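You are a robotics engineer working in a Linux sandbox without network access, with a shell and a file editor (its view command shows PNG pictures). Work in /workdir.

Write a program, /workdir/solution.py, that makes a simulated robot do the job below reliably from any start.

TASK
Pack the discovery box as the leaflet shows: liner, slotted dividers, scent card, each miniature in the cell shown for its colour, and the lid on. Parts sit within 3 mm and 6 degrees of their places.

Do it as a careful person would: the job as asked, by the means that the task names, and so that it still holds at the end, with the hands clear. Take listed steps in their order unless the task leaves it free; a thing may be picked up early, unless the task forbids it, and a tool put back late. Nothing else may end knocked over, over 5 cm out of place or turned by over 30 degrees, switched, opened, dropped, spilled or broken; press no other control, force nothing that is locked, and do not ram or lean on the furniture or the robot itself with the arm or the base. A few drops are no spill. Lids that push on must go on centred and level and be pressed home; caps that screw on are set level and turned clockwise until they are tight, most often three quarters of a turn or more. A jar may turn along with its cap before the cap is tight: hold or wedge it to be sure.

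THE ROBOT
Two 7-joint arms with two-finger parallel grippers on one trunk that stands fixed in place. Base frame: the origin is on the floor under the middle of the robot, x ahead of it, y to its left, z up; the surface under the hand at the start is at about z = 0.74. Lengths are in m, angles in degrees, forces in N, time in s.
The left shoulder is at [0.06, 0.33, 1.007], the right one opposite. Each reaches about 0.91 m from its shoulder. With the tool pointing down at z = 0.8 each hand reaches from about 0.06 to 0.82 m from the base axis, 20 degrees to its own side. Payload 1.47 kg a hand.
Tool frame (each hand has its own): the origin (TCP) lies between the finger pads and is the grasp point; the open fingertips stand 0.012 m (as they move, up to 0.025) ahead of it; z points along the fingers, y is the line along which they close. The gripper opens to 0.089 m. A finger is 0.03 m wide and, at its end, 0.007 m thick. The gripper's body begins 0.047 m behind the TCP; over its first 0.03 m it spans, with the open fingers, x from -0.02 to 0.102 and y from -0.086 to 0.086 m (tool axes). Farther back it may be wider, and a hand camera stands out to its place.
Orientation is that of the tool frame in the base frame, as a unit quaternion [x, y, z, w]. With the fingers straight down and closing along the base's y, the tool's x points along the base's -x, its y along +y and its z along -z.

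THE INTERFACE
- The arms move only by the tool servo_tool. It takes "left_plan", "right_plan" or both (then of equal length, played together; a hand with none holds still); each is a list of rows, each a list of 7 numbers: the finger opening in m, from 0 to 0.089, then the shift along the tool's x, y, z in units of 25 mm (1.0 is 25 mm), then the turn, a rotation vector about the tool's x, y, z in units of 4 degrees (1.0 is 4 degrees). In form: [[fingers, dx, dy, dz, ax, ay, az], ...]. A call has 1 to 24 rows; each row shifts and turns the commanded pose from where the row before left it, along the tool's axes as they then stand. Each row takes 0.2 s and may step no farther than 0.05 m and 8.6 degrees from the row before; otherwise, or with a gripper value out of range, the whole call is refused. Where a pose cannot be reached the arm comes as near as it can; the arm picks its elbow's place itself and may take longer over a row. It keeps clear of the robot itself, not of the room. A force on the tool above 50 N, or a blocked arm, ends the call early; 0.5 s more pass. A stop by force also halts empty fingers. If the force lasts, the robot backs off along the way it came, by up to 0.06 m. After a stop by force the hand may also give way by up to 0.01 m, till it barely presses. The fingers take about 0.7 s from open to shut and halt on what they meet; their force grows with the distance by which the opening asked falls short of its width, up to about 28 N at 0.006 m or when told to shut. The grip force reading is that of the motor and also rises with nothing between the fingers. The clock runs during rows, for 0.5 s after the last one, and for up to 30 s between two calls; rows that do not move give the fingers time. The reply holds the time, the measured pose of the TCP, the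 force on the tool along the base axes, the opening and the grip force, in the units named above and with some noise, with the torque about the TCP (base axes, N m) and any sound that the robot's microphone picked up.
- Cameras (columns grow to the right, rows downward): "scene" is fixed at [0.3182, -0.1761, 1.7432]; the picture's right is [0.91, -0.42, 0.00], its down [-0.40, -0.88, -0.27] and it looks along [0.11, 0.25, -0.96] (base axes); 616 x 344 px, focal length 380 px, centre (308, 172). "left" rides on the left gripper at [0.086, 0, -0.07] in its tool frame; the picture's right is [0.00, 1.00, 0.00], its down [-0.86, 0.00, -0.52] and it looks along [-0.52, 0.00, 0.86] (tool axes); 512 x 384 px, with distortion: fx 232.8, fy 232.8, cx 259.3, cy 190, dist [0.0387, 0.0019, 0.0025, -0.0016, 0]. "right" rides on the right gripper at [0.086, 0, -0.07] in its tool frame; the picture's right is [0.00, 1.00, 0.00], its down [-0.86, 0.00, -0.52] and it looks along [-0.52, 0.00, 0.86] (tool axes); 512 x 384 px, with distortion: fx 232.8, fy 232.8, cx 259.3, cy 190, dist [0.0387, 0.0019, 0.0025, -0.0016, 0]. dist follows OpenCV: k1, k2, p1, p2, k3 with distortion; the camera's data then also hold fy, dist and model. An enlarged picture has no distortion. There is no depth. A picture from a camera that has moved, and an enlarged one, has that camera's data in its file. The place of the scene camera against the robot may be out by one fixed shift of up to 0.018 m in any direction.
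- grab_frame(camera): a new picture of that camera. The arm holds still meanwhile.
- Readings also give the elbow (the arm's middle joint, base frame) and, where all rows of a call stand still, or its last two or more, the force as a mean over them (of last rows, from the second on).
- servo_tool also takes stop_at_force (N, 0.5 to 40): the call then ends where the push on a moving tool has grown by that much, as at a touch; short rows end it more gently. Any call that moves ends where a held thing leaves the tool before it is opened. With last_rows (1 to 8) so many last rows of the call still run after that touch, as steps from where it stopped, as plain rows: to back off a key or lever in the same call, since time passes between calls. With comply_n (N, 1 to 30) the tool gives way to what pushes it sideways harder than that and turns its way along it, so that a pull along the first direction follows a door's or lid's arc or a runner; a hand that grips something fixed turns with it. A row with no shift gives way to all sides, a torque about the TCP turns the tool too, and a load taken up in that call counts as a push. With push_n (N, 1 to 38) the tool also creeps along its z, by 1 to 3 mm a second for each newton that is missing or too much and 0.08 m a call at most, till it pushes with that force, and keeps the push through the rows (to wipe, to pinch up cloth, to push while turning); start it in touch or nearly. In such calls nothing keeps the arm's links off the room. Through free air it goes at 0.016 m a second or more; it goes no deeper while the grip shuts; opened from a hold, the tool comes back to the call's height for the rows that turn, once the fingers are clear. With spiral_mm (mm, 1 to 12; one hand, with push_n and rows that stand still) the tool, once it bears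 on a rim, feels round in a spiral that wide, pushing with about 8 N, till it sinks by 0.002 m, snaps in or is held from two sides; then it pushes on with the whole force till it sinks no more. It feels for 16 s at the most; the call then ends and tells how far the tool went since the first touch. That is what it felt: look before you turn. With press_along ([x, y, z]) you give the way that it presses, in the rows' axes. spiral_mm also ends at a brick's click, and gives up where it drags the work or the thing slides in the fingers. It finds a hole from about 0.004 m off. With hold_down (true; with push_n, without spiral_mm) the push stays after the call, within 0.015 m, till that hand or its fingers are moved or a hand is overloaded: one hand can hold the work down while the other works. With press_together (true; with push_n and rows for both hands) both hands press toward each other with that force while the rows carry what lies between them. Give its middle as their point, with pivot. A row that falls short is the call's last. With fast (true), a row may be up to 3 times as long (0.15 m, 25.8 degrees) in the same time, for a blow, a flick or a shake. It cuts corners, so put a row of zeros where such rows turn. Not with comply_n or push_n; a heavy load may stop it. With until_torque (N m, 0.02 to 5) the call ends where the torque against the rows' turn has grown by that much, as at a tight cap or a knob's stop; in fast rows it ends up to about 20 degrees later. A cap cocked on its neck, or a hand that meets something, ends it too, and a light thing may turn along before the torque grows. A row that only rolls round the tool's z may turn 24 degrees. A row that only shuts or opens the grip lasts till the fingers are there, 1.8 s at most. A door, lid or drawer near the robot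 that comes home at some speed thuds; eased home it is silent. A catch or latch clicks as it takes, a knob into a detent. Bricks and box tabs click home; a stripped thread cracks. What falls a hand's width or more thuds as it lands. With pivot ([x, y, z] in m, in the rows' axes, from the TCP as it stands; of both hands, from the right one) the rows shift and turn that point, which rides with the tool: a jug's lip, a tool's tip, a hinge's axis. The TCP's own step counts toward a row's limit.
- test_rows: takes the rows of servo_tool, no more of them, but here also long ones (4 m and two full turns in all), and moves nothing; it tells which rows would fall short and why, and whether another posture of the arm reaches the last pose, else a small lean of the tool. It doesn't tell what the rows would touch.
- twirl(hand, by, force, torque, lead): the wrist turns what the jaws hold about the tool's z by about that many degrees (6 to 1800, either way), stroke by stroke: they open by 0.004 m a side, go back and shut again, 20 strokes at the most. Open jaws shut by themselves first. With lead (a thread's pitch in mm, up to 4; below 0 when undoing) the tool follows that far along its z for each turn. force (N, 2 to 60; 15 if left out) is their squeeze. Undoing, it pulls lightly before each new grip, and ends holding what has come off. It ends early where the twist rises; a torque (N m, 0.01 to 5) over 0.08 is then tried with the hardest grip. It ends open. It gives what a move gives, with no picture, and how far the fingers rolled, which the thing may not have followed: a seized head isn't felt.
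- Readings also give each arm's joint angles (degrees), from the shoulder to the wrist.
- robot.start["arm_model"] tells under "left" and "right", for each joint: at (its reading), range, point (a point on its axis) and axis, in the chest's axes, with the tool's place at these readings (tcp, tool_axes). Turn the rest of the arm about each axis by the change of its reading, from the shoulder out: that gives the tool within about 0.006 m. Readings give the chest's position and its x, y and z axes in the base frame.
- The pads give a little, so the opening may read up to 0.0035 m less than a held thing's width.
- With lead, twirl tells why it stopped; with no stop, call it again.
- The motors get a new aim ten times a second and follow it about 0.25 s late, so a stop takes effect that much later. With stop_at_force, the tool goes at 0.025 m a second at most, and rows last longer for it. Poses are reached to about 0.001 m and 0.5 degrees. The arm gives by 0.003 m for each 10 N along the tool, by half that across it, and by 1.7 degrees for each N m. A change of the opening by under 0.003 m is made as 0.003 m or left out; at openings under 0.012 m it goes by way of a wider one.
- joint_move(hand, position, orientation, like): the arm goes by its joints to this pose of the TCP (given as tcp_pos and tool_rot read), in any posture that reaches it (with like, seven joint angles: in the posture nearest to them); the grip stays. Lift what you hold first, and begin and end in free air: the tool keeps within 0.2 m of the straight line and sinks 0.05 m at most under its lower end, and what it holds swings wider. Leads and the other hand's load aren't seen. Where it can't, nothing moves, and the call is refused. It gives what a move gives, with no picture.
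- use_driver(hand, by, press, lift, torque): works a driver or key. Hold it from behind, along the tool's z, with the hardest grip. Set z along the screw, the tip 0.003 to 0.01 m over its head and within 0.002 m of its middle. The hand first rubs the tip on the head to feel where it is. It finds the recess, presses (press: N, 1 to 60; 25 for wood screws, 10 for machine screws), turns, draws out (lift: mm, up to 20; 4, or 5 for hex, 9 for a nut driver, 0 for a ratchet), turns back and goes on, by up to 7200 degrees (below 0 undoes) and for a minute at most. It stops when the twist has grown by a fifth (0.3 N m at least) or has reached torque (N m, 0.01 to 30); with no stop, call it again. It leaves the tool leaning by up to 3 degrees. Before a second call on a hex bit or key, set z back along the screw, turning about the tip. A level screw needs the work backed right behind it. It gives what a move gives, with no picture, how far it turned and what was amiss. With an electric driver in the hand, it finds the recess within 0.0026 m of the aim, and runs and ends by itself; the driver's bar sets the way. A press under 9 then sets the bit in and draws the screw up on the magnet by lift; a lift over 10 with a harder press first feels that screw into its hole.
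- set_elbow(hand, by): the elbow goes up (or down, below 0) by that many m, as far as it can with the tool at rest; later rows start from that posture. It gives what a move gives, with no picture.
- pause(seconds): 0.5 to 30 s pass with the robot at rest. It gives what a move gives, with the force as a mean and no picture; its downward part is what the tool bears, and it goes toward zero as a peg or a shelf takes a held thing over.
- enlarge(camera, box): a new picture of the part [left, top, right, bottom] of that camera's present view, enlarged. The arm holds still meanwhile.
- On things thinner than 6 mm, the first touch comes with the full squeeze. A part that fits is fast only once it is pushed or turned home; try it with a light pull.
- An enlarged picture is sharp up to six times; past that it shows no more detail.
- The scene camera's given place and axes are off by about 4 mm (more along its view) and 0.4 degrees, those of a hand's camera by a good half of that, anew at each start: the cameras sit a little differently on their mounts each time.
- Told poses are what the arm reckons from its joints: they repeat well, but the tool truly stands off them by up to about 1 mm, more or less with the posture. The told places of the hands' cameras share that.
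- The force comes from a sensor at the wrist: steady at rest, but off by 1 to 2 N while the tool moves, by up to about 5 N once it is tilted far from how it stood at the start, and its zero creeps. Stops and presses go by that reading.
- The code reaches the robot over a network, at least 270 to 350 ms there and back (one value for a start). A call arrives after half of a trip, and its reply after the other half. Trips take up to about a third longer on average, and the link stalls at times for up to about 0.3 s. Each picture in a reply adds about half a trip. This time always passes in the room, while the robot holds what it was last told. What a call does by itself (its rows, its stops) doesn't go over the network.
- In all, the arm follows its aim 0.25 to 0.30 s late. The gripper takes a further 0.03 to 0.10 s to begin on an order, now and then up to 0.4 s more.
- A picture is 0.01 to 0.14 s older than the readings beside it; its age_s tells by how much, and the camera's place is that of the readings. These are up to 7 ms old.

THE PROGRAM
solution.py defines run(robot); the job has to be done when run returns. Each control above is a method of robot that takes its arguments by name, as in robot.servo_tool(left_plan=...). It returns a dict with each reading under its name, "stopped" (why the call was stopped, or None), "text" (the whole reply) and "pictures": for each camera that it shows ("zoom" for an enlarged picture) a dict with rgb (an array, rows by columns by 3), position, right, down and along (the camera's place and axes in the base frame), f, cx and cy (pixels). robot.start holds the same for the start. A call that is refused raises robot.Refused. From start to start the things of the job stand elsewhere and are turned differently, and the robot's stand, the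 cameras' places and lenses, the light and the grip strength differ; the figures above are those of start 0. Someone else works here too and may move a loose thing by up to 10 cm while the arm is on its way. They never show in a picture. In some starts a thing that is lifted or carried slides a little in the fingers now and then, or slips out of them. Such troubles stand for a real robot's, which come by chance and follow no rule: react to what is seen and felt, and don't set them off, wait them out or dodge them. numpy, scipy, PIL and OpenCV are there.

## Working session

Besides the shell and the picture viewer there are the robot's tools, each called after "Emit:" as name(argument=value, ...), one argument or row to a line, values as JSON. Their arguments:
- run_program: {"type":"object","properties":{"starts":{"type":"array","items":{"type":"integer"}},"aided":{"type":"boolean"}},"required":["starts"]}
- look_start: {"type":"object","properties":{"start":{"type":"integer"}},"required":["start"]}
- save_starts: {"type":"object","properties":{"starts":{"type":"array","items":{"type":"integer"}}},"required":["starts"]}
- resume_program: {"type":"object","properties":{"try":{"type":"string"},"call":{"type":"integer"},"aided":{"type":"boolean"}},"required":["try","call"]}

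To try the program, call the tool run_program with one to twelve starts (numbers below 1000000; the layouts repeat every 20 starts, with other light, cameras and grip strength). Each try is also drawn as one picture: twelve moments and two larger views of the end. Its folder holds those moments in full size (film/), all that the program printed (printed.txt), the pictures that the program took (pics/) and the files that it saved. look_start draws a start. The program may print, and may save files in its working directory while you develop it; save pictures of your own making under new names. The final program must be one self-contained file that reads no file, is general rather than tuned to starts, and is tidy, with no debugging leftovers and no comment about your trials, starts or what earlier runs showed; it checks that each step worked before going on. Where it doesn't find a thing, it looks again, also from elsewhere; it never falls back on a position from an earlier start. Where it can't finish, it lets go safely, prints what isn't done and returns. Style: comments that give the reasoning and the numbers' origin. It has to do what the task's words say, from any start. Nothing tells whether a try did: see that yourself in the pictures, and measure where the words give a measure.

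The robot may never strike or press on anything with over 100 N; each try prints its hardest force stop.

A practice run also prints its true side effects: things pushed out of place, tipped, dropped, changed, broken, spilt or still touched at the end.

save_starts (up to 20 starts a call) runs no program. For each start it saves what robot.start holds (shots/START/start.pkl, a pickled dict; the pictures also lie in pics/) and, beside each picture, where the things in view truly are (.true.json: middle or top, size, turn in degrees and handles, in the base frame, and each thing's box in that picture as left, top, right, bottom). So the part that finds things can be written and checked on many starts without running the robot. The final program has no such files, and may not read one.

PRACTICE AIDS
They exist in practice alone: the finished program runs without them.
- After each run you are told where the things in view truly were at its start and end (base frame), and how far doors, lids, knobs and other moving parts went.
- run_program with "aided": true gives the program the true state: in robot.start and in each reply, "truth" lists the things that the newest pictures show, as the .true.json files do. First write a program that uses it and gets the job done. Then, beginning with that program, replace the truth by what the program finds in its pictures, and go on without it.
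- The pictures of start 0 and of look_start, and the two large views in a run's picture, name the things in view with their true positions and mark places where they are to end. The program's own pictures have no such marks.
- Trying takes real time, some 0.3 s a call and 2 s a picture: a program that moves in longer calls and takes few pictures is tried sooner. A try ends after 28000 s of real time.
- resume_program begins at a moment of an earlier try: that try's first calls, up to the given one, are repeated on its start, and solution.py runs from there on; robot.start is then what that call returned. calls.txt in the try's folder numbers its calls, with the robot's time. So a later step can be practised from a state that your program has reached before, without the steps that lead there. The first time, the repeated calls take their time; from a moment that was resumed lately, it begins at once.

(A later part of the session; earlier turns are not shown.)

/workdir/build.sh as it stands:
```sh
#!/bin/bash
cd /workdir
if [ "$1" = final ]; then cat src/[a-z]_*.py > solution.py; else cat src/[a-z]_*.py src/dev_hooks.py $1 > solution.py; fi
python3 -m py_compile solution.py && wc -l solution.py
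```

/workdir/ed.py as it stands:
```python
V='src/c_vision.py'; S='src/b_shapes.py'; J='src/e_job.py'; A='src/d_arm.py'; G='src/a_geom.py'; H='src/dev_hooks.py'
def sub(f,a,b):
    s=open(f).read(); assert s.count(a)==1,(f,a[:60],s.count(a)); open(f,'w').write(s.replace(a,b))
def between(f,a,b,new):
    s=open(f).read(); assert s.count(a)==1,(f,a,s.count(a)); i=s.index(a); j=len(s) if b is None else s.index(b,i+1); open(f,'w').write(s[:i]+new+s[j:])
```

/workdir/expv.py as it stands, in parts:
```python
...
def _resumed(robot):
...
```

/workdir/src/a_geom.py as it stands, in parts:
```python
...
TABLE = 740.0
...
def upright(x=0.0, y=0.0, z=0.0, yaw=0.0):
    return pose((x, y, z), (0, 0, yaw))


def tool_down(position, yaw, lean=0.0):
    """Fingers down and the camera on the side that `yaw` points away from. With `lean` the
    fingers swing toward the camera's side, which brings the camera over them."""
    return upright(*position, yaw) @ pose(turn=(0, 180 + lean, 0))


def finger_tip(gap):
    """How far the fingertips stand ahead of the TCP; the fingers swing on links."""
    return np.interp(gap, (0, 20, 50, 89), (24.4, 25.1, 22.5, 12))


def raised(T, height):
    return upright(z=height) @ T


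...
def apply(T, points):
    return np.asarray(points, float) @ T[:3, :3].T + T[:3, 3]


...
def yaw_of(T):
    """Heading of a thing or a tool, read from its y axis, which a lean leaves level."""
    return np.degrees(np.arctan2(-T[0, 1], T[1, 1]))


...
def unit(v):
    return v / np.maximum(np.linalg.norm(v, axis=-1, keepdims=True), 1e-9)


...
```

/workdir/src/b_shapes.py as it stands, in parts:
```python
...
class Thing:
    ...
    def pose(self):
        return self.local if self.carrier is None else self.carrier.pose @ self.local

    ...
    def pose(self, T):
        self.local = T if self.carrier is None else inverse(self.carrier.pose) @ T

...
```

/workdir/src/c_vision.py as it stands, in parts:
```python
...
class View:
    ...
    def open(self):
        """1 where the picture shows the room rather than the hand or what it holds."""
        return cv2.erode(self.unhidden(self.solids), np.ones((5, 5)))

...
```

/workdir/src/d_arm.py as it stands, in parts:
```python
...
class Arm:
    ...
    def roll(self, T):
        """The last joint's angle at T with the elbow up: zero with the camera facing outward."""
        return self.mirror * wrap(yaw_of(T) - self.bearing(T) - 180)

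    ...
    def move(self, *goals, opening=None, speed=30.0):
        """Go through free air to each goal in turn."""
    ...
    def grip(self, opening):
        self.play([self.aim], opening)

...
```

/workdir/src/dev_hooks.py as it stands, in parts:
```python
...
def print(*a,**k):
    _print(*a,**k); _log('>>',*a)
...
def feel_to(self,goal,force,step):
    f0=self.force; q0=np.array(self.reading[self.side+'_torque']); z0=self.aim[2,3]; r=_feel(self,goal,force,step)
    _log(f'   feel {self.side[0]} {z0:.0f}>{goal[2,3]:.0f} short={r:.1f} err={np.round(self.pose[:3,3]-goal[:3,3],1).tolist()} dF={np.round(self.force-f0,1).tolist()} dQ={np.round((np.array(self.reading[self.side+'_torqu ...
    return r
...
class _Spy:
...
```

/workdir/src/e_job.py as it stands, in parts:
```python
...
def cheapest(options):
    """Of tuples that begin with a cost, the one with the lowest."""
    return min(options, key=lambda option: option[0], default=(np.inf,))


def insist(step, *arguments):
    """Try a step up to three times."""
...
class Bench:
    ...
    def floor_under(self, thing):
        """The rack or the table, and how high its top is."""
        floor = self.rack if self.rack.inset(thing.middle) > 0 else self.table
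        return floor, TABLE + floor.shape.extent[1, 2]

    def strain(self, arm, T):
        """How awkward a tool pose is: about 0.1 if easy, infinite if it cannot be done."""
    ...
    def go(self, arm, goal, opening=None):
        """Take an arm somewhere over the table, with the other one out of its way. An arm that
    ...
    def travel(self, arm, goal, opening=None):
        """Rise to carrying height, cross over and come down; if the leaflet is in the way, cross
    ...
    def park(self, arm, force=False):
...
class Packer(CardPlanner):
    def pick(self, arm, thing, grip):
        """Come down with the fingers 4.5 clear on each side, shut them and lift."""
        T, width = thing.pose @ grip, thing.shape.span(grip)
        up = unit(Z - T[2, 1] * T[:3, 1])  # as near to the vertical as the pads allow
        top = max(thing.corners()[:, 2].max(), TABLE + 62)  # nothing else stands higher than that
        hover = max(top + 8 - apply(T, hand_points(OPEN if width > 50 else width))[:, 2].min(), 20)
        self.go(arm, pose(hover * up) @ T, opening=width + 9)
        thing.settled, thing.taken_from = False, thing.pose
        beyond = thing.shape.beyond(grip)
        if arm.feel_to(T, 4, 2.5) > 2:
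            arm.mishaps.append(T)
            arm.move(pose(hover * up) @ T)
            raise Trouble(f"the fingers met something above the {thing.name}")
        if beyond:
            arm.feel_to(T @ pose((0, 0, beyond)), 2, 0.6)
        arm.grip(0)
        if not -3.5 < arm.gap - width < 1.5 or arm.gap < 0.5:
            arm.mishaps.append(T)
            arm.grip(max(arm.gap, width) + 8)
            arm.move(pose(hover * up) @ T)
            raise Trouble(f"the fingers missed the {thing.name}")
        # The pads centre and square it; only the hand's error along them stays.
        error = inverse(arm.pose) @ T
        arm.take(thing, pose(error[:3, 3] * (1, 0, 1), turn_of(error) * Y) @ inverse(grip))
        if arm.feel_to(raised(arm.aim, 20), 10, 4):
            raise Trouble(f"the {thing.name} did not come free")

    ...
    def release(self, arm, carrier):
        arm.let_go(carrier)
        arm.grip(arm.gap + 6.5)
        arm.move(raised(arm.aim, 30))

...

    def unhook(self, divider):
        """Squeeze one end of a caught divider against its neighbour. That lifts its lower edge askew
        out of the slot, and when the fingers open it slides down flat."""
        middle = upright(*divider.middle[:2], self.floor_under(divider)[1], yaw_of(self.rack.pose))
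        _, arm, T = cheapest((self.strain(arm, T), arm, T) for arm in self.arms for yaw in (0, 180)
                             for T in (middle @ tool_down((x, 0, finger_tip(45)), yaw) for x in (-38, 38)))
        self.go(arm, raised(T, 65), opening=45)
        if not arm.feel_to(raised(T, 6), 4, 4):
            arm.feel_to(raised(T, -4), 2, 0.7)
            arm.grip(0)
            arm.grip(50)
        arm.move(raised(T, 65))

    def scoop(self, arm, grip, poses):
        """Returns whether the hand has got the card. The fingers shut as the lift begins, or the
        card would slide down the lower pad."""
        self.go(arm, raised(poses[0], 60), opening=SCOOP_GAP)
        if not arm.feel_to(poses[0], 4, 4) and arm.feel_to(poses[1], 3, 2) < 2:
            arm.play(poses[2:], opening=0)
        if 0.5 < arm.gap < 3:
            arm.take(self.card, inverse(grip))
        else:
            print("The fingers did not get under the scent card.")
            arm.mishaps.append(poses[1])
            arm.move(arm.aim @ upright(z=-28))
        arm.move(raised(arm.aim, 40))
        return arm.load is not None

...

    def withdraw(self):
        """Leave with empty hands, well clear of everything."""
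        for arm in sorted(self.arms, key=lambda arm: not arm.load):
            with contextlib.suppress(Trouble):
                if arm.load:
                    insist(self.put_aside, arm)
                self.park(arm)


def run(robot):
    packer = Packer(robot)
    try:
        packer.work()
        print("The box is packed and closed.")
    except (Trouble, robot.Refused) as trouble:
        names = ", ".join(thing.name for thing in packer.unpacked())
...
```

Emit:
resume_program(
  try="064_start1013",
  call=345,
  aided=true,
)

```text
start 1013: the program ran to its end; ended at 1102 s after 21 calls; force stops 0; side effects: none; picture: runs/065_start1013/film.png
truly, at the start (base frame, m): discovery box middle [0.518, -0.03, 0.757], turned -24.0 degrees; grooved liner middle [0.559, 0.255, 0.76], turned -72.0 degrees; black divider middle [0.316, 0.278, 0.77], turned -100.0 degrees; yellow divider middle [0.375, 0.268, 0.77], turned -100.0 degrees; black divider middle [0.346, 0.273, 0.77], turned -100.0 degrees; yellow divider middle [0.405, 0.262, 0.77], turned -100.0 degrees; scent card middle [0.434, 0.257, 0.773], turned -100.0 degrees; red miniature middle [0.505, -0.29, 0.768], turned 73.0 degrees; orange miniature middle [0.356, -0.344, 0.768], turned -53.0 degrees; yellow miniature middle [0.396, 0.009, 0.769], turned 41.0 degrees; green miniature middle [0.657, 0.128, 0.768], turned -62.0 degrees; teal miniature middle [0.586, -0.282, 0.768], turned -104.0 degrees; blue miniature middle [0.581, -0.42, 0.768], turned 151.0 degrees; purple miniature middle [0.407, 0.084, 0.77], turned 75.0 degrees; pink miniature middle [0.675, -0.296, 0.768], turned -24.0 degrees; white miniature middle [0.546, -0.195, 0.768], turned -168.0 degrees
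truly, at the end (base frame, m): discovery box middle [0.518, -0.03, 0.757], turned -24.0 degrees; grooved liner middle [0.518, -0.03, 0.766], turned -24.0 degrees; black divider middle [0.524, -0.018, 0.764], turned -24.0 degrees; yellow divider middle [0.532, -0.039, 0.764], turned 66.0 degrees; black divider middle [0.51, -0.048, 0.764], turned 156.0 degrees; yellow divider middle [0.382, 0.22, 0.763], turned -99.0 degrees; scent card middle [0.405, 0.217, 0.773], turned -98.0 degrees; red miniature middle [0.505, -0.29, 0.768], turned 73.0 degrees; orange miniature middle [0.356, -0.344, 0.768], turned -53.0 degrees; yellow miniature middle [0.396, 0.009, 0.769], turned 41.0 degrees; teal miniature middle [0.586, -0.282, 0.768], turned -104.0 degrees; blue miniature middle [0.581, -0.42, 0.768], turned 151.0 degrees; purple miniature middle [0.407, 0.084, 0.77], turned 75.0 degrees; pink miniature middle [0.675, -0.296, 0.768], turned -24.0 degrees; white miniature middle [0.546, -0.195, 0.768], turned -168.0 degrees; ribboned lid middle [0.349, -0.219, 0.769], turned -99.0 degrees
0 div [404. 217. 780.] -98.0 0 card (array([406., 216., 773.]), -98.0, 0)
   gap 3.2 1.9 [ 0.3 -0.9  3.8]
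1 div [403. 217. 780.] -98.0 0 card (array([405., 217., 773.]), -98.0, 1)
   gap 3.2 1.6 [ 2.1 -0.7  2.3]
2 div [382. 220. 763.] -99.0 90 card (array([405., 217., 773.]), -98.0, 2)
```

```bash
cd /workdir && cat > expw.py <<'E'
def _tr(a):
    return [t for t in a.robot.grab_frame(camera=a.side)['truth'] if 'divider' in t['name'] or 'card' in t['name']]
def _near(a,p,name='divider'):
    t=min((t for t in _tr(a) if name in t['name']),key=lambda t:np.linalg.norm(1000*np.array(t['centre'])-p)); return 1000*np.array(t['centre']),t['yaw'],t['tilt']
def easy(P,a,pos,yaw,lean=0): return min((tool_down(pos,yaw+k,lean) for k in (0,180)),key=lambda T:abs(a.roll(T)))
def run(robot):
    P=Packer(_Spy(robot)); a=P.left; P.park(P.right)
    a.move(tool_down((380,250,1050),180,20))
    ts=_tr(a); card=[1000*np.array(t['centre']) for t in ts if 'card' in t['name']][0]
    ds=sorted([t for t in ts if 'divider' in t['name']],key=lambda t:-np.linalg.norm(1000*np.array(t['centre'])-card))
    ps=[1000*np.array(t['centre']) for t in ds]; n=unit((ps[3]-ps[0])*(1,1,0)); d=np.cross(n,Z); yaw=np.degrees(np.arctan2(d[1],d[0]))
    for k in WHICH:
        a.move(tool_down((380,250,950),180,20))
        shift=_near(a,card,'card')[0]-card; shift[2]=0
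        p=ps[k]+shift; T=easy(P,a,p+(18-11+24.4)*Z,yaw)
        P.travel(a,raised(T,50),opening=12); a.feel_to(T,4,3); a.grip(0); a.move(raised(T,10.5))
        foot=np.array([*p[:2],762.5]); R=pose(foot,24*np.cross(Z,n))@pose(-foot)
        a.move(R@a.aim); a.grip(10); a.move(pose(50*(R[:3,:3]@Z))@a.aim); S=T.copy(); S[2,3]=790+24.4; a.move(pose(-14*n+30*Z)@S,pose(-14*n)@S,opening=0); a.feel_to(pose(20*n)@S,8,3); a.move(raised(T,120))
        q=p+14*n
        for i in range(4):
            q,y,tilt=_near(a,p+8*n); print(k,i,'n %.0f d %.0f z %.0f'%((q-p)@n,(q-p)@d,q[2]),round(y-yaw),tilt)
            if not 50<tilt<70 or i==3: break
            free(P,a,q,n,d,yaw,i)
            a.move(raised(T,120))
    print('card',(_near(a,card,'card')[0]-card).round())
    P.park(a)
WHICH=(3,0)
def free(P,a,q,n,d,yaw,i):
    foot=q+38*d*(-1)**i; foot[2]=762+finger_tip(45)
    T=easy(P,a,foot,yaw); a.move(raised(T,65),opening=45)
    if not a.feel_to(raised(T,6),4,4):
        a.feel_to(raised(T,-4),2,0.7); a.grip(0); print('   gap',a.gap,round(a.pose[2,3]-T[2,3],1),a.force)
        tips=apply(a.pose,(0,0,finger_tip(0)))
        a.move(pose(tips+2*Z,6*np.cross(n,Z))@pose(-tips)@a.pose); print('   gap',a.gap,a.force)
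        a.grip(50)
    a.move(raised(T,65))
E
./build.sh expw.py
```

```text
2707 solution.py
```

Emit:
run_program(
  starts=[1013,1005,1008,1002],
  aided=true,
)

```text
start 1013: the program ran to its end; ended at 89 s after 35 calls; force stops 0; side effects: none; picture: runs/066_start1013/film.png
truly, at the start (base frame, m): discovery box middle [0.518, -0.03, 0.757], turned -24.0 degrees; grooved liner middle [0.559, 0.255, 0.76], turned -72.0 degrees; black divider middle [0.316, 0.278, 0.77], turned -100.0 degrees; yellow divider middle [0.375, 0.268, 0.77], turned -100.0 degrees; black divider middle [0.346, 0.273, 0.77], turned -100.0 degrees; yellow divider middle [0.405, 0.262, 0.77], turned -100.0 degrees; scent card middle [0.434, 0.257, 0.773], turned -100.0 degrees; red miniature middle [0.505, -0.29, 0.768], turned 73.0 degrees; orange miniature middle [0.356, -0.344, 0.768], turned -53.0 degrees; yellow miniature middle [0.396, 0.009, 0.769], turned 41.0 degrees; green miniature middle [0.657, 0.128, 0.768], turned -62.0 degrees; teal miniature middle [0.586, -0.282, 0.768], turned -104.0 degrees; blue miniature middle [0.581, -0.42, 0.768], turned 151.0 degrees; purple miniature middle [0.407, 0.084, 0.77], turned 75.0 degrees; pink miniature middle [0.675, -0.296, 0.768], turned -24.0 degrees; white miniature middle [0.546, -0.195, 0.768], turned -168.0 degrees
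truly, at the end (base frame, m): discovery box middle [0.518, -0.03, 0.757], turned -24.0 degrees; grooved liner middle [0.559, 0.255, 0.76], turned -72.0 degrees; black divider middle [0.33, 0.275, 0.77], turned -100.0 degrees; yellow divider middle [0.388, 0.265, 0.77], turned -100.0 degrees; black divider middle [0.36, 0.27, 0.77], turned -100.0 degrees; yellow divider middle [0.432, 0.256, 0.77], turned -100.0 degrees; scent card middle [0.448, 0.254, 0.773], turned -100.0 degrees; red miniature middle [0.505, -0.29, 0.768], turned 73.0 degrees; orange miniature middle [0.356, -0.344, 0.768], turned -53.0 degrees; yellow miniature middle [0.396, 0.009, 0.769], turned 41.0 degrees; green miniature middle [0.657, 0.128, 0.768], turned -62.0 degrees; teal miniature middle [0.586, -0.282, 0.768], turned -104.0 degrees; blue miniature middle [0.581, -0.42, 0.768], turned 151.0 degrees; purple miniature middle [0.407, 0.084, 0.77], turned 75.0 degrees; pink miniature middle [0.675, -0.296, 0.768], turned -24.0 degrees; white miniature middle [0.546, -0.195, 0.768], turned -168.0 degrees
3 0 n 17 d 1 z 775 0 34
0 0 n 5 d 1 z 770 0 4
card [14. -3.  0.]

start 1005: the program ran to its end; ended at 119 s after 46 calls; force stops 0; side effects: none; picture: runs/066_start1005/film.png
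truly, at the start (base frame, m): discovery box middle [0.58, 0.019, 0.757], turned 0.0 degrees; grooved liner middle [0.629, 0.227, 0.761], turned 48.0 degrees; black divider middle [0.364, 0.312, 0.77], turned -99.0 degrees; yellow divider middle [0.424, 0.302, 0.77], turned -99.0 degrees; black divider middle [0.394, 0.307, 0.77], turned -99.0 degrees; yellow divider middle [0.453, 0.298, 0.77], turned -99.0 degrees; scent card middle [0.483, 0.293, 0.773], turned -99.0 degrees; red miniature middle [0.643, -0.112, 0.768], turned 61.0 degrees; orange miniature middle [0.575, -0.302, 0.768], turned 151.0 degrees; yellow miniature middle [0.374, 0.0, 0.768], turned 83.0 degrees; green miniature middle [0.708, 0.087, 0.768], turned -135.0 degrees; teal miniature middle [0.509, -0.202, 0.768], turned 170.0 degrees; blue miniature middle [0.567, -0.359, 0.768], turned 44.0 degrees; purple miniature middle [0.503, 0.146, 0.77], turned -46.0 degrees; pink miniature middle [0.388, -0.062, 0.768], turned 5.0 degrees; white miniature middle [0.484, -0.03, 0.77], turned 8.0 degrees
truly, at the end (base frame, m): discovery box middle [0.58, 0.019, 0.757], turned 0.0 degrees; grooved liner middle [0.629, 0.227, 0.761], turned 48.0 degrees; black divider middle [0.377, 0.308, 0.763], turned -98.0 degrees; yellow divider middle [0.426, 0.301, 0.77], turned -98.0 degrees; black divider middle [0.396, 0.305, 0.77], turned -98.0 degrees; yellow divider middle [0.455, 0.297, 0.77], turned -98.0 degrees; scent card middle [0.485, 0.291, 0.773], turned -98.0 degrees; red miniature middle [0.643, -0.112, 0.768], turned 61.0 degrees; orange miniature middle [0.575, -0.302, 0.768], turned 151.0 degrees; yellow miniature middle [0.374, 0.0, 0.768], turned 83.0 degrees; green miniature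 middle [0.708, 0.087, 0.768], turned -135.0 degrees; teal miniature middle [0.509, -0.202, 0.768], turned 170.0 degrees; blue miniature middle [0.567, -0.359, 0.768], turned 44.0 degrees; purple miniature middle [0.503, 0.146, 0.77], turned -46.0 degrees; pink miniature middle [0.388, -0.062, 0.768], turned 5.0 degrees; white miniature middle [0.484, -0.03, 0.77], turned 8.0 degrees
3 0 n 7 d 1 z 770 0 0
0 0 n 17 d -2 z 770 0 61
   gap 4.1000000000000005 5.6 [-0.1  1.3 10.1]
   gap 4.1000000000000005 [-1.2  0.8 -0.2]
0 1 n 6 d 1 z 763 1 90
card [ 2. -2.  0.]

start 1008: the program ran to its end; ended at 109 s after 44 calls; force stops 0; side effects: none; picture: runs/066_start1008/film.png
truly, at the start (base frame, m): discovery box middle [0.609, 0.033, 0.757], turned 144.0 degrees; grooved liner middle [0.59, 0.209, 0.76], turned 151.0 degrees; black divider middle [0.336, 0.203, 0.77], turned -93.0 degrees; yellow divider middle [0.396, 0.2, 0.77], turned -93.0 degrees; black divider middle [0.366, 0.202, 0.77], turned -93.0 degrees; yellow divider middle [0.426, 0.198, 0.77], turned -93.0 degrees; scent card middle [0.456, 0.197, 0.773], turned -93.0 degrees; red miniature middle [0.599, -0.225, 0.768], turned 83.0 degrees; orange miniature middle [0.613, -0.145, 0.77], turned 7.0 degrees; yellow miniature middle [0.382, -0.171, 0.768], turned 147.0 degrees; green miniature middle [0.342, -0.007, 0.768], turned 33.0 degrees; teal miniature middle [0.646, -0.333, 0.768], turned 27.0 degrees; blue miniature middle [0.522, -0.182, 0.768], turned 41.0 degrees; purple miniature middle [0.488, 0.036, 0.77], turned 26.0 degrees; pink miniature middle [0.467, -0.075, 0.77], turned 120.0 degrees; white miniature middle [0.568, -0.345, 0.768], turned -71.0 degrees
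truly, at the end (base frame, m): discovery box middle [0.609, 0.033, 0.757], turned 144.0 degrees; grooved liner middle [0.59, 0.209, 0.76], turned 151.0 degrees; black divider middle [0.35, 0.201, 0.763], turned -91.0 degrees; yellow divider middle [0.4, 0.199, 0.77], turned -91.0 degrees; black divider middle [0.369, 0.199, 0.77], turned -91.0 degrees; yellow divider middle [0.429, 0.197, 0.77], turned -91.0 degrees; scent card middle [0.459, 0.196, 0.773], turned -91.0 degrees; red miniature middle [0.599, -0.225, 0.768], turned 83.0 degrees; orange miniature middle [0.613, -0.145, 0.77], turned 7.0 degrees; yellow miniature middle [0.382, -0.171, 0.768], turned 147.0 degrees; green miniature middle [0.342, -0.007, 0.768], turned 33.0 degrees; teal miniature middle [0.646, -0.333, 0.768], turned 27.0 degrees; blue miniature middle [0.522, -0.182, 0.768], turned 41.0 degrees; purple miniature middle [0.488, 0.036, 0.77], turned 26.0 degrees; pink miniature middle [0.467, -0.075, 0.77], turned 120.0 degrees; white miniature middle [0.568, -0.345, 0.768], turned -71.0 degrees
3 0 n 9 d 0 z 770 0 0
0 0 n 15 d 0 z 770 0 61
   gap 3.9 5.0 [-0.1  1.6 10.2]
   gap 3.9 [-0.5  0.1 -0.1]
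0 1 n 4 d 1 z 763 2 90
card [ 3. -1.  0.]

start 1002: the program ran to its end; ended at 109 s after 44 calls; force stops 0; side effects: none; picture: runs/066_start1002/film.png
truly, at the start (base frame, m): discovery box middle [0.672, 0.069, 0.757], turned -47.0 degrees; grooved liner middle [0.681, 0.295, 0.76], turned 178.0 degrees; black divider middle [0.387, 0.3, 0.77], turned -94.0 degrees; yellow divider middle [0.447, 0.297, 0.77], turned -94.0 degrees; black divider middle [0.417, 0.299, 0.77], turned -94.0 degrees; yellow divider middle [0.477, 0.295, 0.77], turned -94.0 degrees; scent card middle [0.507, 0.293, 0.773], turned -94.0 degrees; red miniature middle [0.881, -0.165, 0.768], turned -71.0 degrees; orange miniature middle [0.403, -0.234, 0.768], turned -30.0 degrees; yellow miniature middle [0.462, -0.003, 0.768], turned -49.0 degrees; green miniature middle [0.678, -0.338, 0.768], turned 115.0 degrees; teal miniature middle [0.456, -0.142, 0.768], turned -1.0 degrees; blue miniature middle [0.576, -0.358, 0.768], turned 50.0 degrees; purple miniature middle [0.648, -0.136, 0.768], turned -104.0 degrees; pink miniature middle [0.403, -0.122, 0.768], turned -165.0 degrees; white miniature middle [0.563, -0.265, 0.768], turned -18.0 degrees
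truly, at the end (base frame, m): discovery box middle [0.672, 0.069, 0.757], turned -47.0 degrees; grooved liner middle [0.681, 0.295, 0.76], turned 178.0 degrees; black divider middle [0.403, 0.297, 0.763], turned -91.0 degrees; yellow divider middle [0.453, 0.296, 0.77], turned -91.0 degrees; black divider middle [0.422, 0.296, 0.77], turned -91.0 degrees; yellow divider middle [0.482, 0.294, 0.77], turned -91.0 degrees; scent card middle [0.512, 0.295, 0.773], turned -91.0 degrees; red miniature middle [0.881, -0.165, 0.768], turned -71.0 degrees; orange miniature middle [0.403, -0.234, 0.768], turned -30.0 degrees; yellow miniature middle [0.462, -0.003, 0.768], turned -49.0 degrees; green miniature middle [0.678, -0.338, 0.768], turned 115.0 degrees; teal miniature middle [0.456, -0.142, 0.768], turned -1.0 degrees; blue miniature middle [0.576, -0.358, 0.768], turned 50.0 degrees; purple miniature middle [0.648, -0.136, 0.768], turned -104.0 degrees; pink miniature middle [0.403, -0.122, 0.768], turned -165.0 degrees; white miniature middle [0.563, -0.265, 0.768], turned -18.0 degrees
3 0 n 10 d 0 z 770 0 0
0 0 n 14 d -1 z 770 0 62
   gap 4.0 7.7 [ 1.6  0.6 11.8]
   gap 4.0 [-0.6  0.  -0.4]
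0 1 n 5 d 2 z 763 2 90
card [5. 2. 0.]
```

```bash
cd /workdir && cat > expu.py <<'E'
def _tr(a):
    return [t for t in a.robot.grab_frame(camera=a.side)['truth'] if 'divider' in t['name'] or 'card' in t['name']]
def _near(a,p,name):
    t=min((t for t in _tr(a) if name in t['name']),key=lambda t:np.linalg.norm(1000*np.array(t['centre'])-p)); return 1000*np.array(t['centre']),t['yaw'],t['tilt']
def easy(P,a,pos,yaw,lean=0): return min((tool_down(pos,yaw+k,lean) for k in (0,180)),key=lambda T:abs(a.roll(T)))
def run(robot):
    P,spy=_resumed(robot); a=P.left
    p=np.array([404,217,780.])
    look=easy(P,a,p+120*Z,-98)
    a.move(raised(a.aim,30),look)
    for i in range(3):
        q,y,tilt=_near(a,p,'divider'); print(i,'div',q,y,tilt,'card',_near(a,p,'card'))
        if tilt>70: break
        d=np.array([np.cos(np.radians(y)),np.sin(np.radians(y)),0]); n=np.cross(Z,d); n*=np.sign(n[0])
        foot=q+38*d*(-1)**i; foot[2]=762+finger_tip(45)
        T=easy(P,a,foot,y); a.move(raised(T,65),opening=45)
        if not a.feel_to(raised(T,6),4,4):
            a.feel_to(raised(T,-4),2,0.7); a.grip(0); print('   gap',a.gap,round(a.pose[2,3]-T[2,3],1),a.force)
            tips=apply(a.pose,(0,0,finger_tip(0)))
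            a.move(pose(tips+2*Z,6*np.cross(n,Z))@pose(-tips)@a.pose); print('   gap',a.gap,a.force)
            a.grip(50)
        a.move(raised(T,65),look)
E
cat expq_base.py expu.py > expv.py; ./build.sh expv.py
```

```text
2714 solution.py
```

Emit:
resume_program(
  try="064_start1013",
  call=332,
  aided=true,
)

```text
start 1013: the program ran to its end; ended at 1072 s after 28 calls; force stops 0; side effects: none; picture: runs/067_start1013/film.png
truly, at the start (base frame, m): discovery box middle [0.518, -0.03, 0.757], turned -24.0 degrees; grooved liner middle [0.559, 0.255, 0.76], turned -72.0 degrees; black divider middle [0.316, 0.278, 0.77], turned -100.0 degrees; yellow divider middle [0.375, 0.268, 0.77], turned -100.0 degrees; black divider middle [0.346, 0.273, 0.77], turned -100.0 degrees; yellow divider middle [0.405, 0.262, 0.77], turned -100.0 degrees; scent card middle [0.434, 0.257, 0.773], turned -100.0 degrees; red miniature middle [0.505, -0.29, 0.768], turned 73.0 degrees; orange miniature middle [0.356, -0.344, 0.768], turned -53.0 degrees; yellow miniature middle [0.396, 0.009, 0.769], turned 41.0 degrees; green miniature middle [0.657, 0.128, 0.768], turned -62.0 degrees; teal miniature middle [0.586, -0.282, 0.768], turned -104.0 degrees; blue miniature middle [0.581, -0.42, 0.768], turned 151.0 degrees; purple miniature middle [0.407, 0.084, 0.77], turned 75.0 degrees; pink miniature middle [0.675, -0.296, 0.768], turned -24.0 degrees; white miniature middle [0.546, -0.195, 0.768], turned -168.0 degrees
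truly, at the end (base frame, m): discovery box middle [0.518, -0.03, 0.757], turned -24.0 degrees; grooved liner middle [0.518, -0.03, 0.766], turned -24.0 degrees; black divider middle [0.524, -0.018, 0.764], turned -24.0 degrees; yellow divider middle [0.532, -0.039, 0.764], turned 66.0 degrees; black divider middle [0.51, -0.048, 0.764], turned 156.0 degrees; yellow divider middle [0.403, 0.216, 0.78], turned -98.0 degrees; scent card middle [0.405, 0.214, 0.773], turned -98.0 degrees; red miniature middle [0.505, -0.29, 0.768], turned 73.0 degrees; orange miniature middle [0.356, -0.344, 0.768], turned -53.0 degrees; yellow miniature middle [0.396, 0.009, 0.769], turned 41.0 degrees; teal miniature middle [0.586, -0.282, 0.768], turned -104.0 degrees; blue miniature middle [0.581, -0.42, 0.768], turned 151.0 degrees; purple miniature middle [0.407, 0.084, 0.77], turned 75.0 degrees; pink miniature middle [0.675, -0.296, 0.768], turned -24.0 degrees; white miniature middle [0.546, -0.195, 0.768], turned -168.0 degrees; ribboned lid middle [0.349, -0.219, 0.769], turned -99.0 degrees
0 div [402. 216. 770.] -98.0 60 card (array([418., 214., 773.]), -98.0, 2)
   gap 25.9 4.4 [0.3 0.5 9.2]
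   gap 3.2 [2.2 0.5 5.5]
1 div [404. 217. 780.] -98.0 0 card (array([406., 215., 773.]), -98.0, 0)
   gap 3.2 1.7 [0.7 1.  3.6]
   gap 3.2 [-0.8 -0.1  0.9]
2 div [403. 216. 780.] -98.0 0 card (array([405., 215., 773.]), -98.0, 0)
   gap 3.2 2.7 [-0.4  0.4  5.5]
   gap 3.2 [-0.7  1.1  1.3]
```

```bash
cd /workdir && python3 - <<'E'
s=open('expu.py').read()
a=s.index("            tips=apply"); b=s.index("        a.move(raised(T,65),look)")
s=s[:a]+"""            a.grip(50)
            beside=raised(pose(23*d*(-1)**i)@T,3)
            a.move(beside,pose(-45*n)@beside); print(a.force)
"""+s[b:].replace("a.move(raised(T,65),look)","a.move(raised(a.aim,65),look)")
open('expu.py','w').write(s)
E
cat expq_base.py expu.py > expv.py; ./build.sh expv.py
```

```text
2714 solution.py
```

Emit:
resume_program(
  try="064_start1013",
  call=332,
  aided=true,
)

```text
start 1013: the program ran to its end; ended at 1042 s after 12 calls; force stops 0; side effects: none; picture: runs/068_start1013/film.png
truly, at the start (base frame, m): discovery box middle [0.518, -0.03, 0.757], turned -24.0 degrees; grooved liner middle [0.559, 0.255, 0.76], turned -72.0 degrees; black divider middle [0.316, 0.278, 0.77], turned -100.0 degrees; yellow divider middle [0.375, 0.268, 0.77], turned -100.0 degrees; black divider middle [0.346, 0.273, 0.77], turned -100.0 degrees; yellow divider middle [0.405, 0.262, 0.77], turned -100.0 degrees; scent card middle [0.434, 0.257, 0.773], turned -100.0 degrees; red miniature middle [0.505, -0.29, 0.768], turned 73.0 degrees; orange miniature middle [0.356, -0.344, 0.768], turned -53.0 degrees; yellow miniature middle [0.396, 0.009, 0.769], turned 41.0 degrees; green miniature middle [0.657, 0.128, 0.768], turned -62.0 degrees; teal miniature middle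 [0.586, -0.282, 0.768], turned -104.0 degrees; blue miniature middle [0.581, -0.42, 0.768], turned 151.0 degrees; purple miniature middle [0.407, 0.084, 0.77], turned 75.0 degrees; pink miniature middle [0.675, -0.296, 0.768], turned -24.0 degrees; white miniature middle [0.546, -0.195, 0.768], turned -168.0 degrees
truly, at the end (base frame, m): discovery box middle [0.518, -0.03, 0.757], turned -24.0 degrees; grooved liner middle [0.518, -0.03, 0.766], turned -24.0 degrees; black divider middle [0.524, -0.018, 0.764], turned -24.0 degrees; yellow divider middle [0.532, -0.039, 0.764], turned 66.0 degrees; black divider middle [0.51, -0.048, 0.764], turned 156.0 degrees; yellow divider middle [0.384, 0.213, 0.763], turned -89.0 degrees; scent card middle [0.409, 0.215, 0.773], turned -98.0 degrees; red miniature middle [0.505, -0.29, 0.768], turned 73.0 degrees; orange miniature middle [0.356, -0.344, 0.768], turned -53.0 degrees; yellow miniature middle [0.396, 0.009, 0.769], turned 41.0 degrees; teal miniature middle [0.586, -0.282, 0.768], turned -104.0 degrees; blue miniature middle [0.581, -0.42, 0.768], turned 151.0 degrees; purple miniature middle [0.407, 0.084, 0.77], turned 75.0 degrees; pink miniature middle [0.675, -0.296, 0.768], turned -24.0 degrees; white miniature middle [0.546, -0.195, 0.768], turned -168.0 degrees; ribboned lid middle [0.349, -0.219, 0.769], turned -99.0 degrees
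0 div [402. 216. 770.] -98.0 60 card (array([418., 214., 773.]), -98.0, 2)
   gap 25.2 5.2 [ 0.2  0.6 10.1]
[0.4 0.3 0.2]
1 div [384. 213. 763.] -89.0 90 card (array([409., 215., 773.]), -98.0, 1)
```

```bash
cd /workdir && python3 - <<'E'
from ed import *
between(J,"    def unhook(self, divider):","    def scoop(self, arm, grip, poses):",'''    def unhook(self, divider):
        """Squeeze one end of a caught divider against its neighbour. That lifts its lower edge askew
        out of the slot, and when the fingers open it slides down flat. Against the taller card it can
        stay standing, but it is 15 longer: a finger that passes the card's end sweeps it away."""
        middle = upright(*divider.middle[:2], self.floor_under(divider)[1], yaw_of(self.rack.pose))
        _, arm, T, x = cheapest((self.strain(arm, T), arm, T, x) for arm in self.arms for yaw in (0, 180)
                                for x in (-38, 38) for T in [middle @ tool_down((x, 0, finger_tip(45)), yaw)])
        self.go(arm, raised(T, 65), opening=45)
        if not arm.feel_to(raised(T, 6), 4, 4):
            arm.feel_to(raised(T, -4), 2, 0.7)
            arm.grip(0)
            arm.grip(50)
            if [plate for plate in self.plates if plate.carrier is self.rack] == [self.card]:
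                arm.move(*(pose(middle[:3, :3] @ (23 * np.sign(x), y, 3)) @ T for y in (0, -45)))
        arm.move(raised(arm.aim, 65))

''')
sub(J,'''        if not -3.5 < arm.gap - width < 1.5 or arm.gap < 0.5:
''','''        # The opening reads true to 0.4 on a plate, so it also tells if a second one came along.
        if not -3.5 < arm.gap - width < min(1.5, width / 2) or arm.gap < 0.5:
''')
between(J,"    def withdraw(self):","def run(robot):",'''    def withdraw(self):
        """Leave with empty hands, well clear of everything. A load that no spot takes is lowered
        until it touches, and let go there."""
        for arm in sorted(self.arms, key=lambda arm: not arm.load):
            with contextlib.suppress(Trouble):
                if arm.load:
                    insist(self.put_aside, arm)
            with contextlib.suppress(Trouble):
                if arm.load:
                    arm.feel_to(raised(arm.aim, TABLE - arm.aim[2, 3]), 4, 4)
                    self.release(arm, None)
                self.park(arm)


''')
E
sed -n '/def unhook/,/def scoop/p;/def withdraw/,$p' src/e_job.py; awk 'length>110' src/[a-z]_*.py; ./build.sh drop5.py
```

```text
    def unhook(self, divider):
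        """Squeeze one end of a caught divider against its neighbour. That lifts its lower edge askew
        out of the slot, and when the fingers open it slides down flat. Against the taller card it can
        stay standing, but it is 15 longer: a finger that passes the card's end sweeps it away."""
        middle = upright(*divider.middle[:2], self.floor_under(divider)[1], yaw_of(self.rack.pose))
        _, arm, T, x = cheapest((self.strain(arm, T), arm, T, x) for arm in self.arms for yaw in (0, 180)
                                for x in (-38, 38) for T in [middle @ tool_down((x, 0, finger_tip(45)), yaw)])
        self.go(arm, raised(T, 65), opening=45)
        if not arm.feel_to(raised(T, 6), 4, 4):
            arm.feel_to(raised(T, -4), 2, 0.7)
            arm.grip(0)
            arm.grip(50)
            if [plate for plate in self.plates if plate.carrier is self.rack] == [self.card]:
                arm.move(*(pose(middle[:3, :3] @ (23 * np.sign(x), y, 3)) @ T for y in (0, -45)))
        arm.move(raised(arm.aim, 65))

    def scoop(self, arm, grip, poses):
    def withdraw(self):
        """Leave with empty hands, well clear of everything. A load that no spot takes is lowered
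        until it touches, and let go there."""
        for arm in sorted(self.arms, key=lambda arm: not arm.load):
            with contextlib.suppress(Trouble):
                if arm.load:
                    insist(self.put_aside, arm)
            with contextlib.suppress(Trouble):
                if arm.load:
                    arm.feel_to(raised(arm.aim, TABLE - arm.aim[2, 3]), 4, 4)
                    self.release(arm, None)
                self.park(arm)


def run(robot):
    packer = Packer(robot)
    try:
        packer.work()
        print("The box is packed and closed.")
    except (Trouble, robot.Refused) as trouble:
        names = ", ".join(thing.name for thing in packer.unpacked())
        print(f"Not done: {trouble}." + (f" Not packed: {names}." if names else ""))
    packer.withdraw()
2714 solution.py
```

Emit:
run_program(
  starts=[1013,1003,1009,1014],
  aided=true,
)

```text
start 1013: the program ran to its end; ended at 1218 s after 384 calls; force stops 0; side effects: none; picture: runs/069_start1013/film.png
truly, at the start (base frame, m): discovery box middle [0.518, -0.03, 0.757], turned -24.0 degrees; grooved liner middle [0.559, 0.255, 0.76], turned -72.0 degrees; black divider middle [0.316, 0.278, 0.77], turned -100.0 degrees; yellow divider middle [0.375, 0.268, 0.77], turned -100.0 degrees; black divider middle [0.346, 0.273, 0.77], turned -100.0 degrees; yellow divider middle [0.405, 0.262, 0.77], turned -100.0 degrees; scent card middle [0.434, 0.257, 0.773], turned -100.0 degrees; red miniature middle [0.505, -0.29, 0.768], turned 73.0 degrees; orange miniature middle [0.356, -0.344, 0.768], turned -53.0 degrees; yellow miniature middle [0.396, 0.009, 0.769], turned 41.0 degrees; green miniature middle [0.657, 0.128, 0.768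], turned -62.0 degrees; teal miniature middle [0.586, -0.282, 0.768], turned -104.0 degrees; blue miniature middle [0.581, -0.42, 0.768], turned 151.0 degrees; purple miniature middle [0.407, 0.084, 0.77], turned 75.0 degrees; pink miniature middle [0.675, -0.296, 0.768], turned -24.0 degrees; white miniature middle [0.546, -0.195, 0.768], turned -168.0 degrees
truly, at the end (base frame, m): discovery box middle [0.518, -0.03, 0.757], turned -24.0 degrees; grooved liner middle [0.519, -0.031, 0.766], turned -24.0 degrees; black divider middle [0.524, -0.019, 0.764], turned -24.0 degrees; yellow divider middle [0.533, -0.041, 0.764], turned -114.0 degrees; black divider middle [0.511, -0.049, 0.764], turned 156.0 degrees; yellow divider middle [0.503, -0.027, 0.764], turned -114.0 degrees; scent card middle [0.428, 0.262, 0.773], turned -99.0 degrees; red miniature middle [0.505, -0.29, 0.768], turned 73.0 degrees; orange miniature middle [0.356, -0.344, 0.768], turned -53.0 degrees; yellow miniature middle [0.396, 0.009, 0.769], turned 41.0 degrees; green miniature middle [0.657, 0.128, 0.768], turned -62.0 degrees; teal miniature middle [0.586, -0.282, 0.768], turned -104.0 degrees; blue miniature middle [0.581, -0.42, 0.768], turned 151.0 degrees; purple miniature middle [0.407, 0.084, 0.77], turned 75.0 degrees; pink miniature middle [0.675, -0.296, 0.768], turned -24.0 degrees; white miniature middle [0.546, -0.195, 0.768], turned -168.0 degrees
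Trouble: the first black divider slipped out of the fingers.
Trouble: the second black divider slipped out of the fingers.
Trouble: the fingers missed the second black divider.
Trouble: the fingers missed the second black divider.
Trouble: the fingers missed the second black divider.
Trouble: the first yellow divider slipped out of the fingers.
Trouble: the second yellow divider slipped out of the fingers.
Not done: end of practice. Not packed: scent card, red miniature, orange miniature, yellow miniature, green miniature, teal miniature, blue miniature, purple miniature, pink miniature, white miniature, lid.

start 1003: the program ran to its end; ended at 905 s after 312 calls; force stops 0; side effects: none; picture: runs/069_start1003/film.png
truly, at the start (base frame, m): discovery box middle [0.572, -0.037, 0.757], turned 138.0 degrees; grooved liner middle [0.668, 0.187, 0.76], turned -140.0 degrees; black divider middle [0.402, 0.175, 0.77], turned -109.0 degrees; yellow divider middle [0.459, 0.156, 0.77], turned -109.0 degrees; black divider middle [0.43, 0.165, 0.77], turned -109.0 degrees; yellow divider middle [0.487, 0.146, 0.77], turned -109.0 degrees; scent card middle [0.516, 0.136, 0.773], turned -109.0 degrees; red miniature middle [0.422, -0.176, 0.768], turned -175.0 degrees; orange miniature middle [0.731, -0.235, 0.768], turned -120.0 degrees; yellow miniature middle [0.628, -0.172, 0.768], turned 116.0 degrees; green miniature middle [0.725, -0.141, 0.768], turned -12.0 degrees; teal miniature middle [0.496, -0.179, 0.768], turned 16.0 degrees; blue miniature middle [0.717, -0.043, 0.768], turned 46.0 degrees; purple miniature middle [0.451, 0.003, 0.768], turned -41.0 degrees; pink miniature middle [0.624, -0.391, 0.768], turned 115.0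 degrees; white miniature middle [0.498, -0.424, 0.768], turned 65.0 degrees
truly, at the end (base frame, m): discovery box middle [0.572, -0.037, 0.757], turned 138.0 degrees; grooved liner middle [0.571, -0.037, 0.766], turned -43.0 degrees; black divider middle [0.58, -0.027, 0.764], turned -43.0 degrees; yellow divider middle [0.581, -0.05, 0.764], turned 47.0 degrees; black divider middle [0.558, -0.051, 0.764], turned -43.0 degrees; yellow divider middle [0.557, -0.028, 0.764], turned 47.0 degrees; scent card middle [0.512, 0.135, 0.773], turned -108.0 degrees; red miniature middle [0.422, -0.176, 0.768], turned -175.0 degrees; orange miniature middle [0.731, -0.235, 0.768], turned -120.0 degrees; yellow miniature middle [0.628, -0.172, 0.768], turned 116.0 degrees; green miniature middle [0.725, -0.141, 0.768], turned -12.0 degrees; teal miniature middle [0.496, -0.179, 0.768], turned 16.0 degrees; blue miniature middle [0.717, -0.043, 0.768], turned 46.0 degrees; purple miniature middle [0.451, 0.003, 0.768], turned -41.0 degrees; pink miniature middle [0.624, -0.391, 0.768], turned 115.0 degrees; white miniature middle [0.498, -0.424, 0.768], turned 65.0 degrees
Trouble: the first black divider slipped out of the fingers.
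Trouble: the second black divider slipped out of the fingers.
Trouble: the first yellow divider slipped out of the fingers.
Trouble: the second yellow divider slipped out of the fingers.
Not done: end of practice. Not packed: scent card, red miniature, orange miniature, yellow miniature, green miniature, teal miniature, blue miniature, purple miniature, pink miniature, white miniature, lid.

start 1009: the program ran to its end; ended at 1282 s after 404 calls; force stops 0; side effects: none; picture: runs/069_start1009/film.png
truly, at the start (base frame, m): discovery box middle [0.663, 0.004, 0.757], turned -27.0 degrees; grooved liner middle [0.654, 0.281, 0.76], turned 134.0 degrees; black divider middle [0.389, 0.233, 0.77], turned -89.0 degrees; yellow divider middle [0.449, 0.234, 0.77], turned -89.0 degrees; black divider middle [0.419, 0.233, 0.77], turned -89.0 degrees; yellow divider middle [0.479, 0.234, 0.77], turned -89.0 degrees; scent card middle [0.509, 0.235, 0.773], turned -89.0 degrees; red miniature middle [0.569, 0.138, 0.77], turned 3.0 degrees; orange miniature middle [0.582, -0.354, 0.768], turned 149.0 degrees; yellow miniature middle [0.686, -0.132, 0.768], turned -7.0 degrees; green miniature middle [0.729, 0.141, 0.768], turned -165.0 degrees; teal miniature middle [0.459, -0.039, 0.768], turned 139.0 degrees; blue miniature middle [0.475, -0.259, 0.768], turned -23.0 degrees; purple miniature middle [0.428, 0.103, 0.768], turned 82.0 degrees; pink miniature middle [0.707, -0.279, 0.768], turned 63.0 degrees; white miniature middle [0.545, -0.057, 0.769], turned -175.0 degrees
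truly, at the end (base frame, m): discovery box middle [0.663, 0.004, 0.757], turned -27.0 degrees; grooved liner middle [0.664, 0.004, 0.766], turned -27.0 degrees; black divider middle [0.67, 0.016, 0.764], turned 152.0 degrees; yellow divider middle [0.677, -0.006, 0.764], turned 63.0 degrees; black divider middle [0.655, -0.013, 0.764], turned -28.0 degrees; yellow divider middle [0.648, 0.009, 0.764], turned 63.0 degrees; scent card middle [0.509, 0.234, 0.773], turned -89.0 degrees; red miniature middle [0.569, 0.138, 0.77], turned 3.0 degrees; orange miniature middle [0.582, -0.354, 0.768], turned 149.0 degrees; yellow miniature middle [0.686, -0.132, 0.768], turned -7.0 degrees; green miniature middle [0.729, 0.141, 0.768], turned -165.0 degrees; teal miniature middle [0.459, -0.039, 0.768], turned 139.0 degrees; blue miniature middle [0.475, -0.259, 0.768], turned -23.0 degrees; purple miniature middle [0.377, 0.033, 0.768], turned 82.0 degrees; pink miniature middle [0.707, -0.279, 0.768], turned 63.0 degrees; white miniature middle [0.545, -0.057, 0.769], turned -175.0 degrees
Trouble: the first black divider slipped out of the fingers.
Trouble: the second black divider slipped out of the fingers.
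Trouble: the second black divider slipped out of the fingers.
Trouble: the first yellow divider slipped out of the fingers.
Trouble: the second yellow divider slipped out of the fingers.
Trouble: the right hand did not arrive (23 mm short).
Not done: end of practice. Not packed: scent card, red miniature, orange miniature, yellow miniature, green miniature, teal miniature, blue miniature, purple miniature, pink miniature, white miniature, lid.

start 1014: the program ran to its end; ended at 1177 s after 389 calls; force stops 0; side effects: none; picture: runs/069_start1014/film.png
truly, at the start (base frame, m): discovery box middle [0.539, 0.049, 0.757], turned -120.0 degrees; grooved liner middle [0.618, 0.267, 0.76], turned 82.0 degrees; black divider middle [0.392, 0.276, 0.77], turned -117.0 degrees; yellow divider middle [0.446, 0.249, 0.77], turned -117.0 degrees; black divider middle [0.419, 0.263, 0.77], turned -117.0 degrees; yellow divider middle [0.472, 0.235, 0.77], turned -117.0 degrees; scent card middle [0.499, 0.222, 0.773], turned -117.0 degrees; red miniature middle [0.583, -0.123, 0.768], turned -63.0 degrees; orange miniature middle [0.496, -0.209, 0.768], turned -19.0 degrees; yellow miniature middle [0.373, 0.12, 0.768], turned -54.0 degrees; green miniature middle [0.561, -0.178, 0.768], turned -173.0 degrees; teal miniature middle [0.343, -0.282, 0.768], turned 34.0 degrees; blue miniature middle [0.712, -0.269, 0.768], turned 157.0 degrees; purple miniature middle [0.341, 0.052, 0.768], turned 64.0 degrees; pink miniature middle [0.615, -0.196, 0.768], turned 76.0 degrees; white miniature middle [0.66, -0.397, 0.768], turned -156.0 degrees
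truly, at the end (base frame, m): discovery box middle [0.539, 0.049, 0.757], turned -120.0 degrees; grooved liner middle [0.539, 0.05, 0.766], turned 60.0 degrees; black divider middle [0.527, 0.057, 0.764], turned 60.0 degrees; yellow divider middle [0.55, 0.063, 0.764], turned 150.0 degrees; black divider middle [0.556, 0.04, 0.764], turned 60.0 degrees; yellow divider middle [0.533, 0.034, 0.764], turned 150.0 degrees; scent card middle [0.481, 0.237, 0.773], turned -110.0 degrees; red miniature middle [0.583, -0.123, 0.768], turned -63.0 degrees; orange miniature middle [0.496, -0.209, 0.768], turned -19.0 degrees; yellow miniature middle [0.373, 0.12, 0.768], turned -54.0 degrees; green miniature middle [0.561, -0.178, 0.768], turned -173.0 degrees; teal miniature middle [0.343, -0.282, 0.768], turned 34.0 degrees; blue miniature middle [0.712, -0.269, 0.768], turned 157.0 degrees; purple miniature middle [0.341, 0.052, 0.768], turned 64.0 degrees; pink miniature middle [0.615, -0.196, 0.768], turned 76.0 degrees; white miniature middle [0.66, -0.397, 0.768], turned -156.0 degrees
Trouble: the first black divider slipped out of the fingers.
Trouble: the second black divider slipped out of the fingers.
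Trouble: the first yellow divider slipped out of the fingers.
Trouble: the fingers met something above the first yellow divider.
Trouble: the second yellow divider slipped out of the fingers.
Not done: end of practice. Not packed: scent card, red miniature, orange miniature, yellow miniature, green miniature, teal miniature, blue miniature, purple miniature, pink miniature, white miniature, lid.
```

```bash
cd /workdir && cp -r src old/src_069 && grep -c "^unhook" runs/069_*/log.txt; ./build.sh drop4.py
```

```text
runs/069_start1003/log.txt:1
runs/069_start1009/log.txt:0
runs/069_start1013/log.txt:1
runs/069_start1014/log.txt:1
2734 solution.py
```

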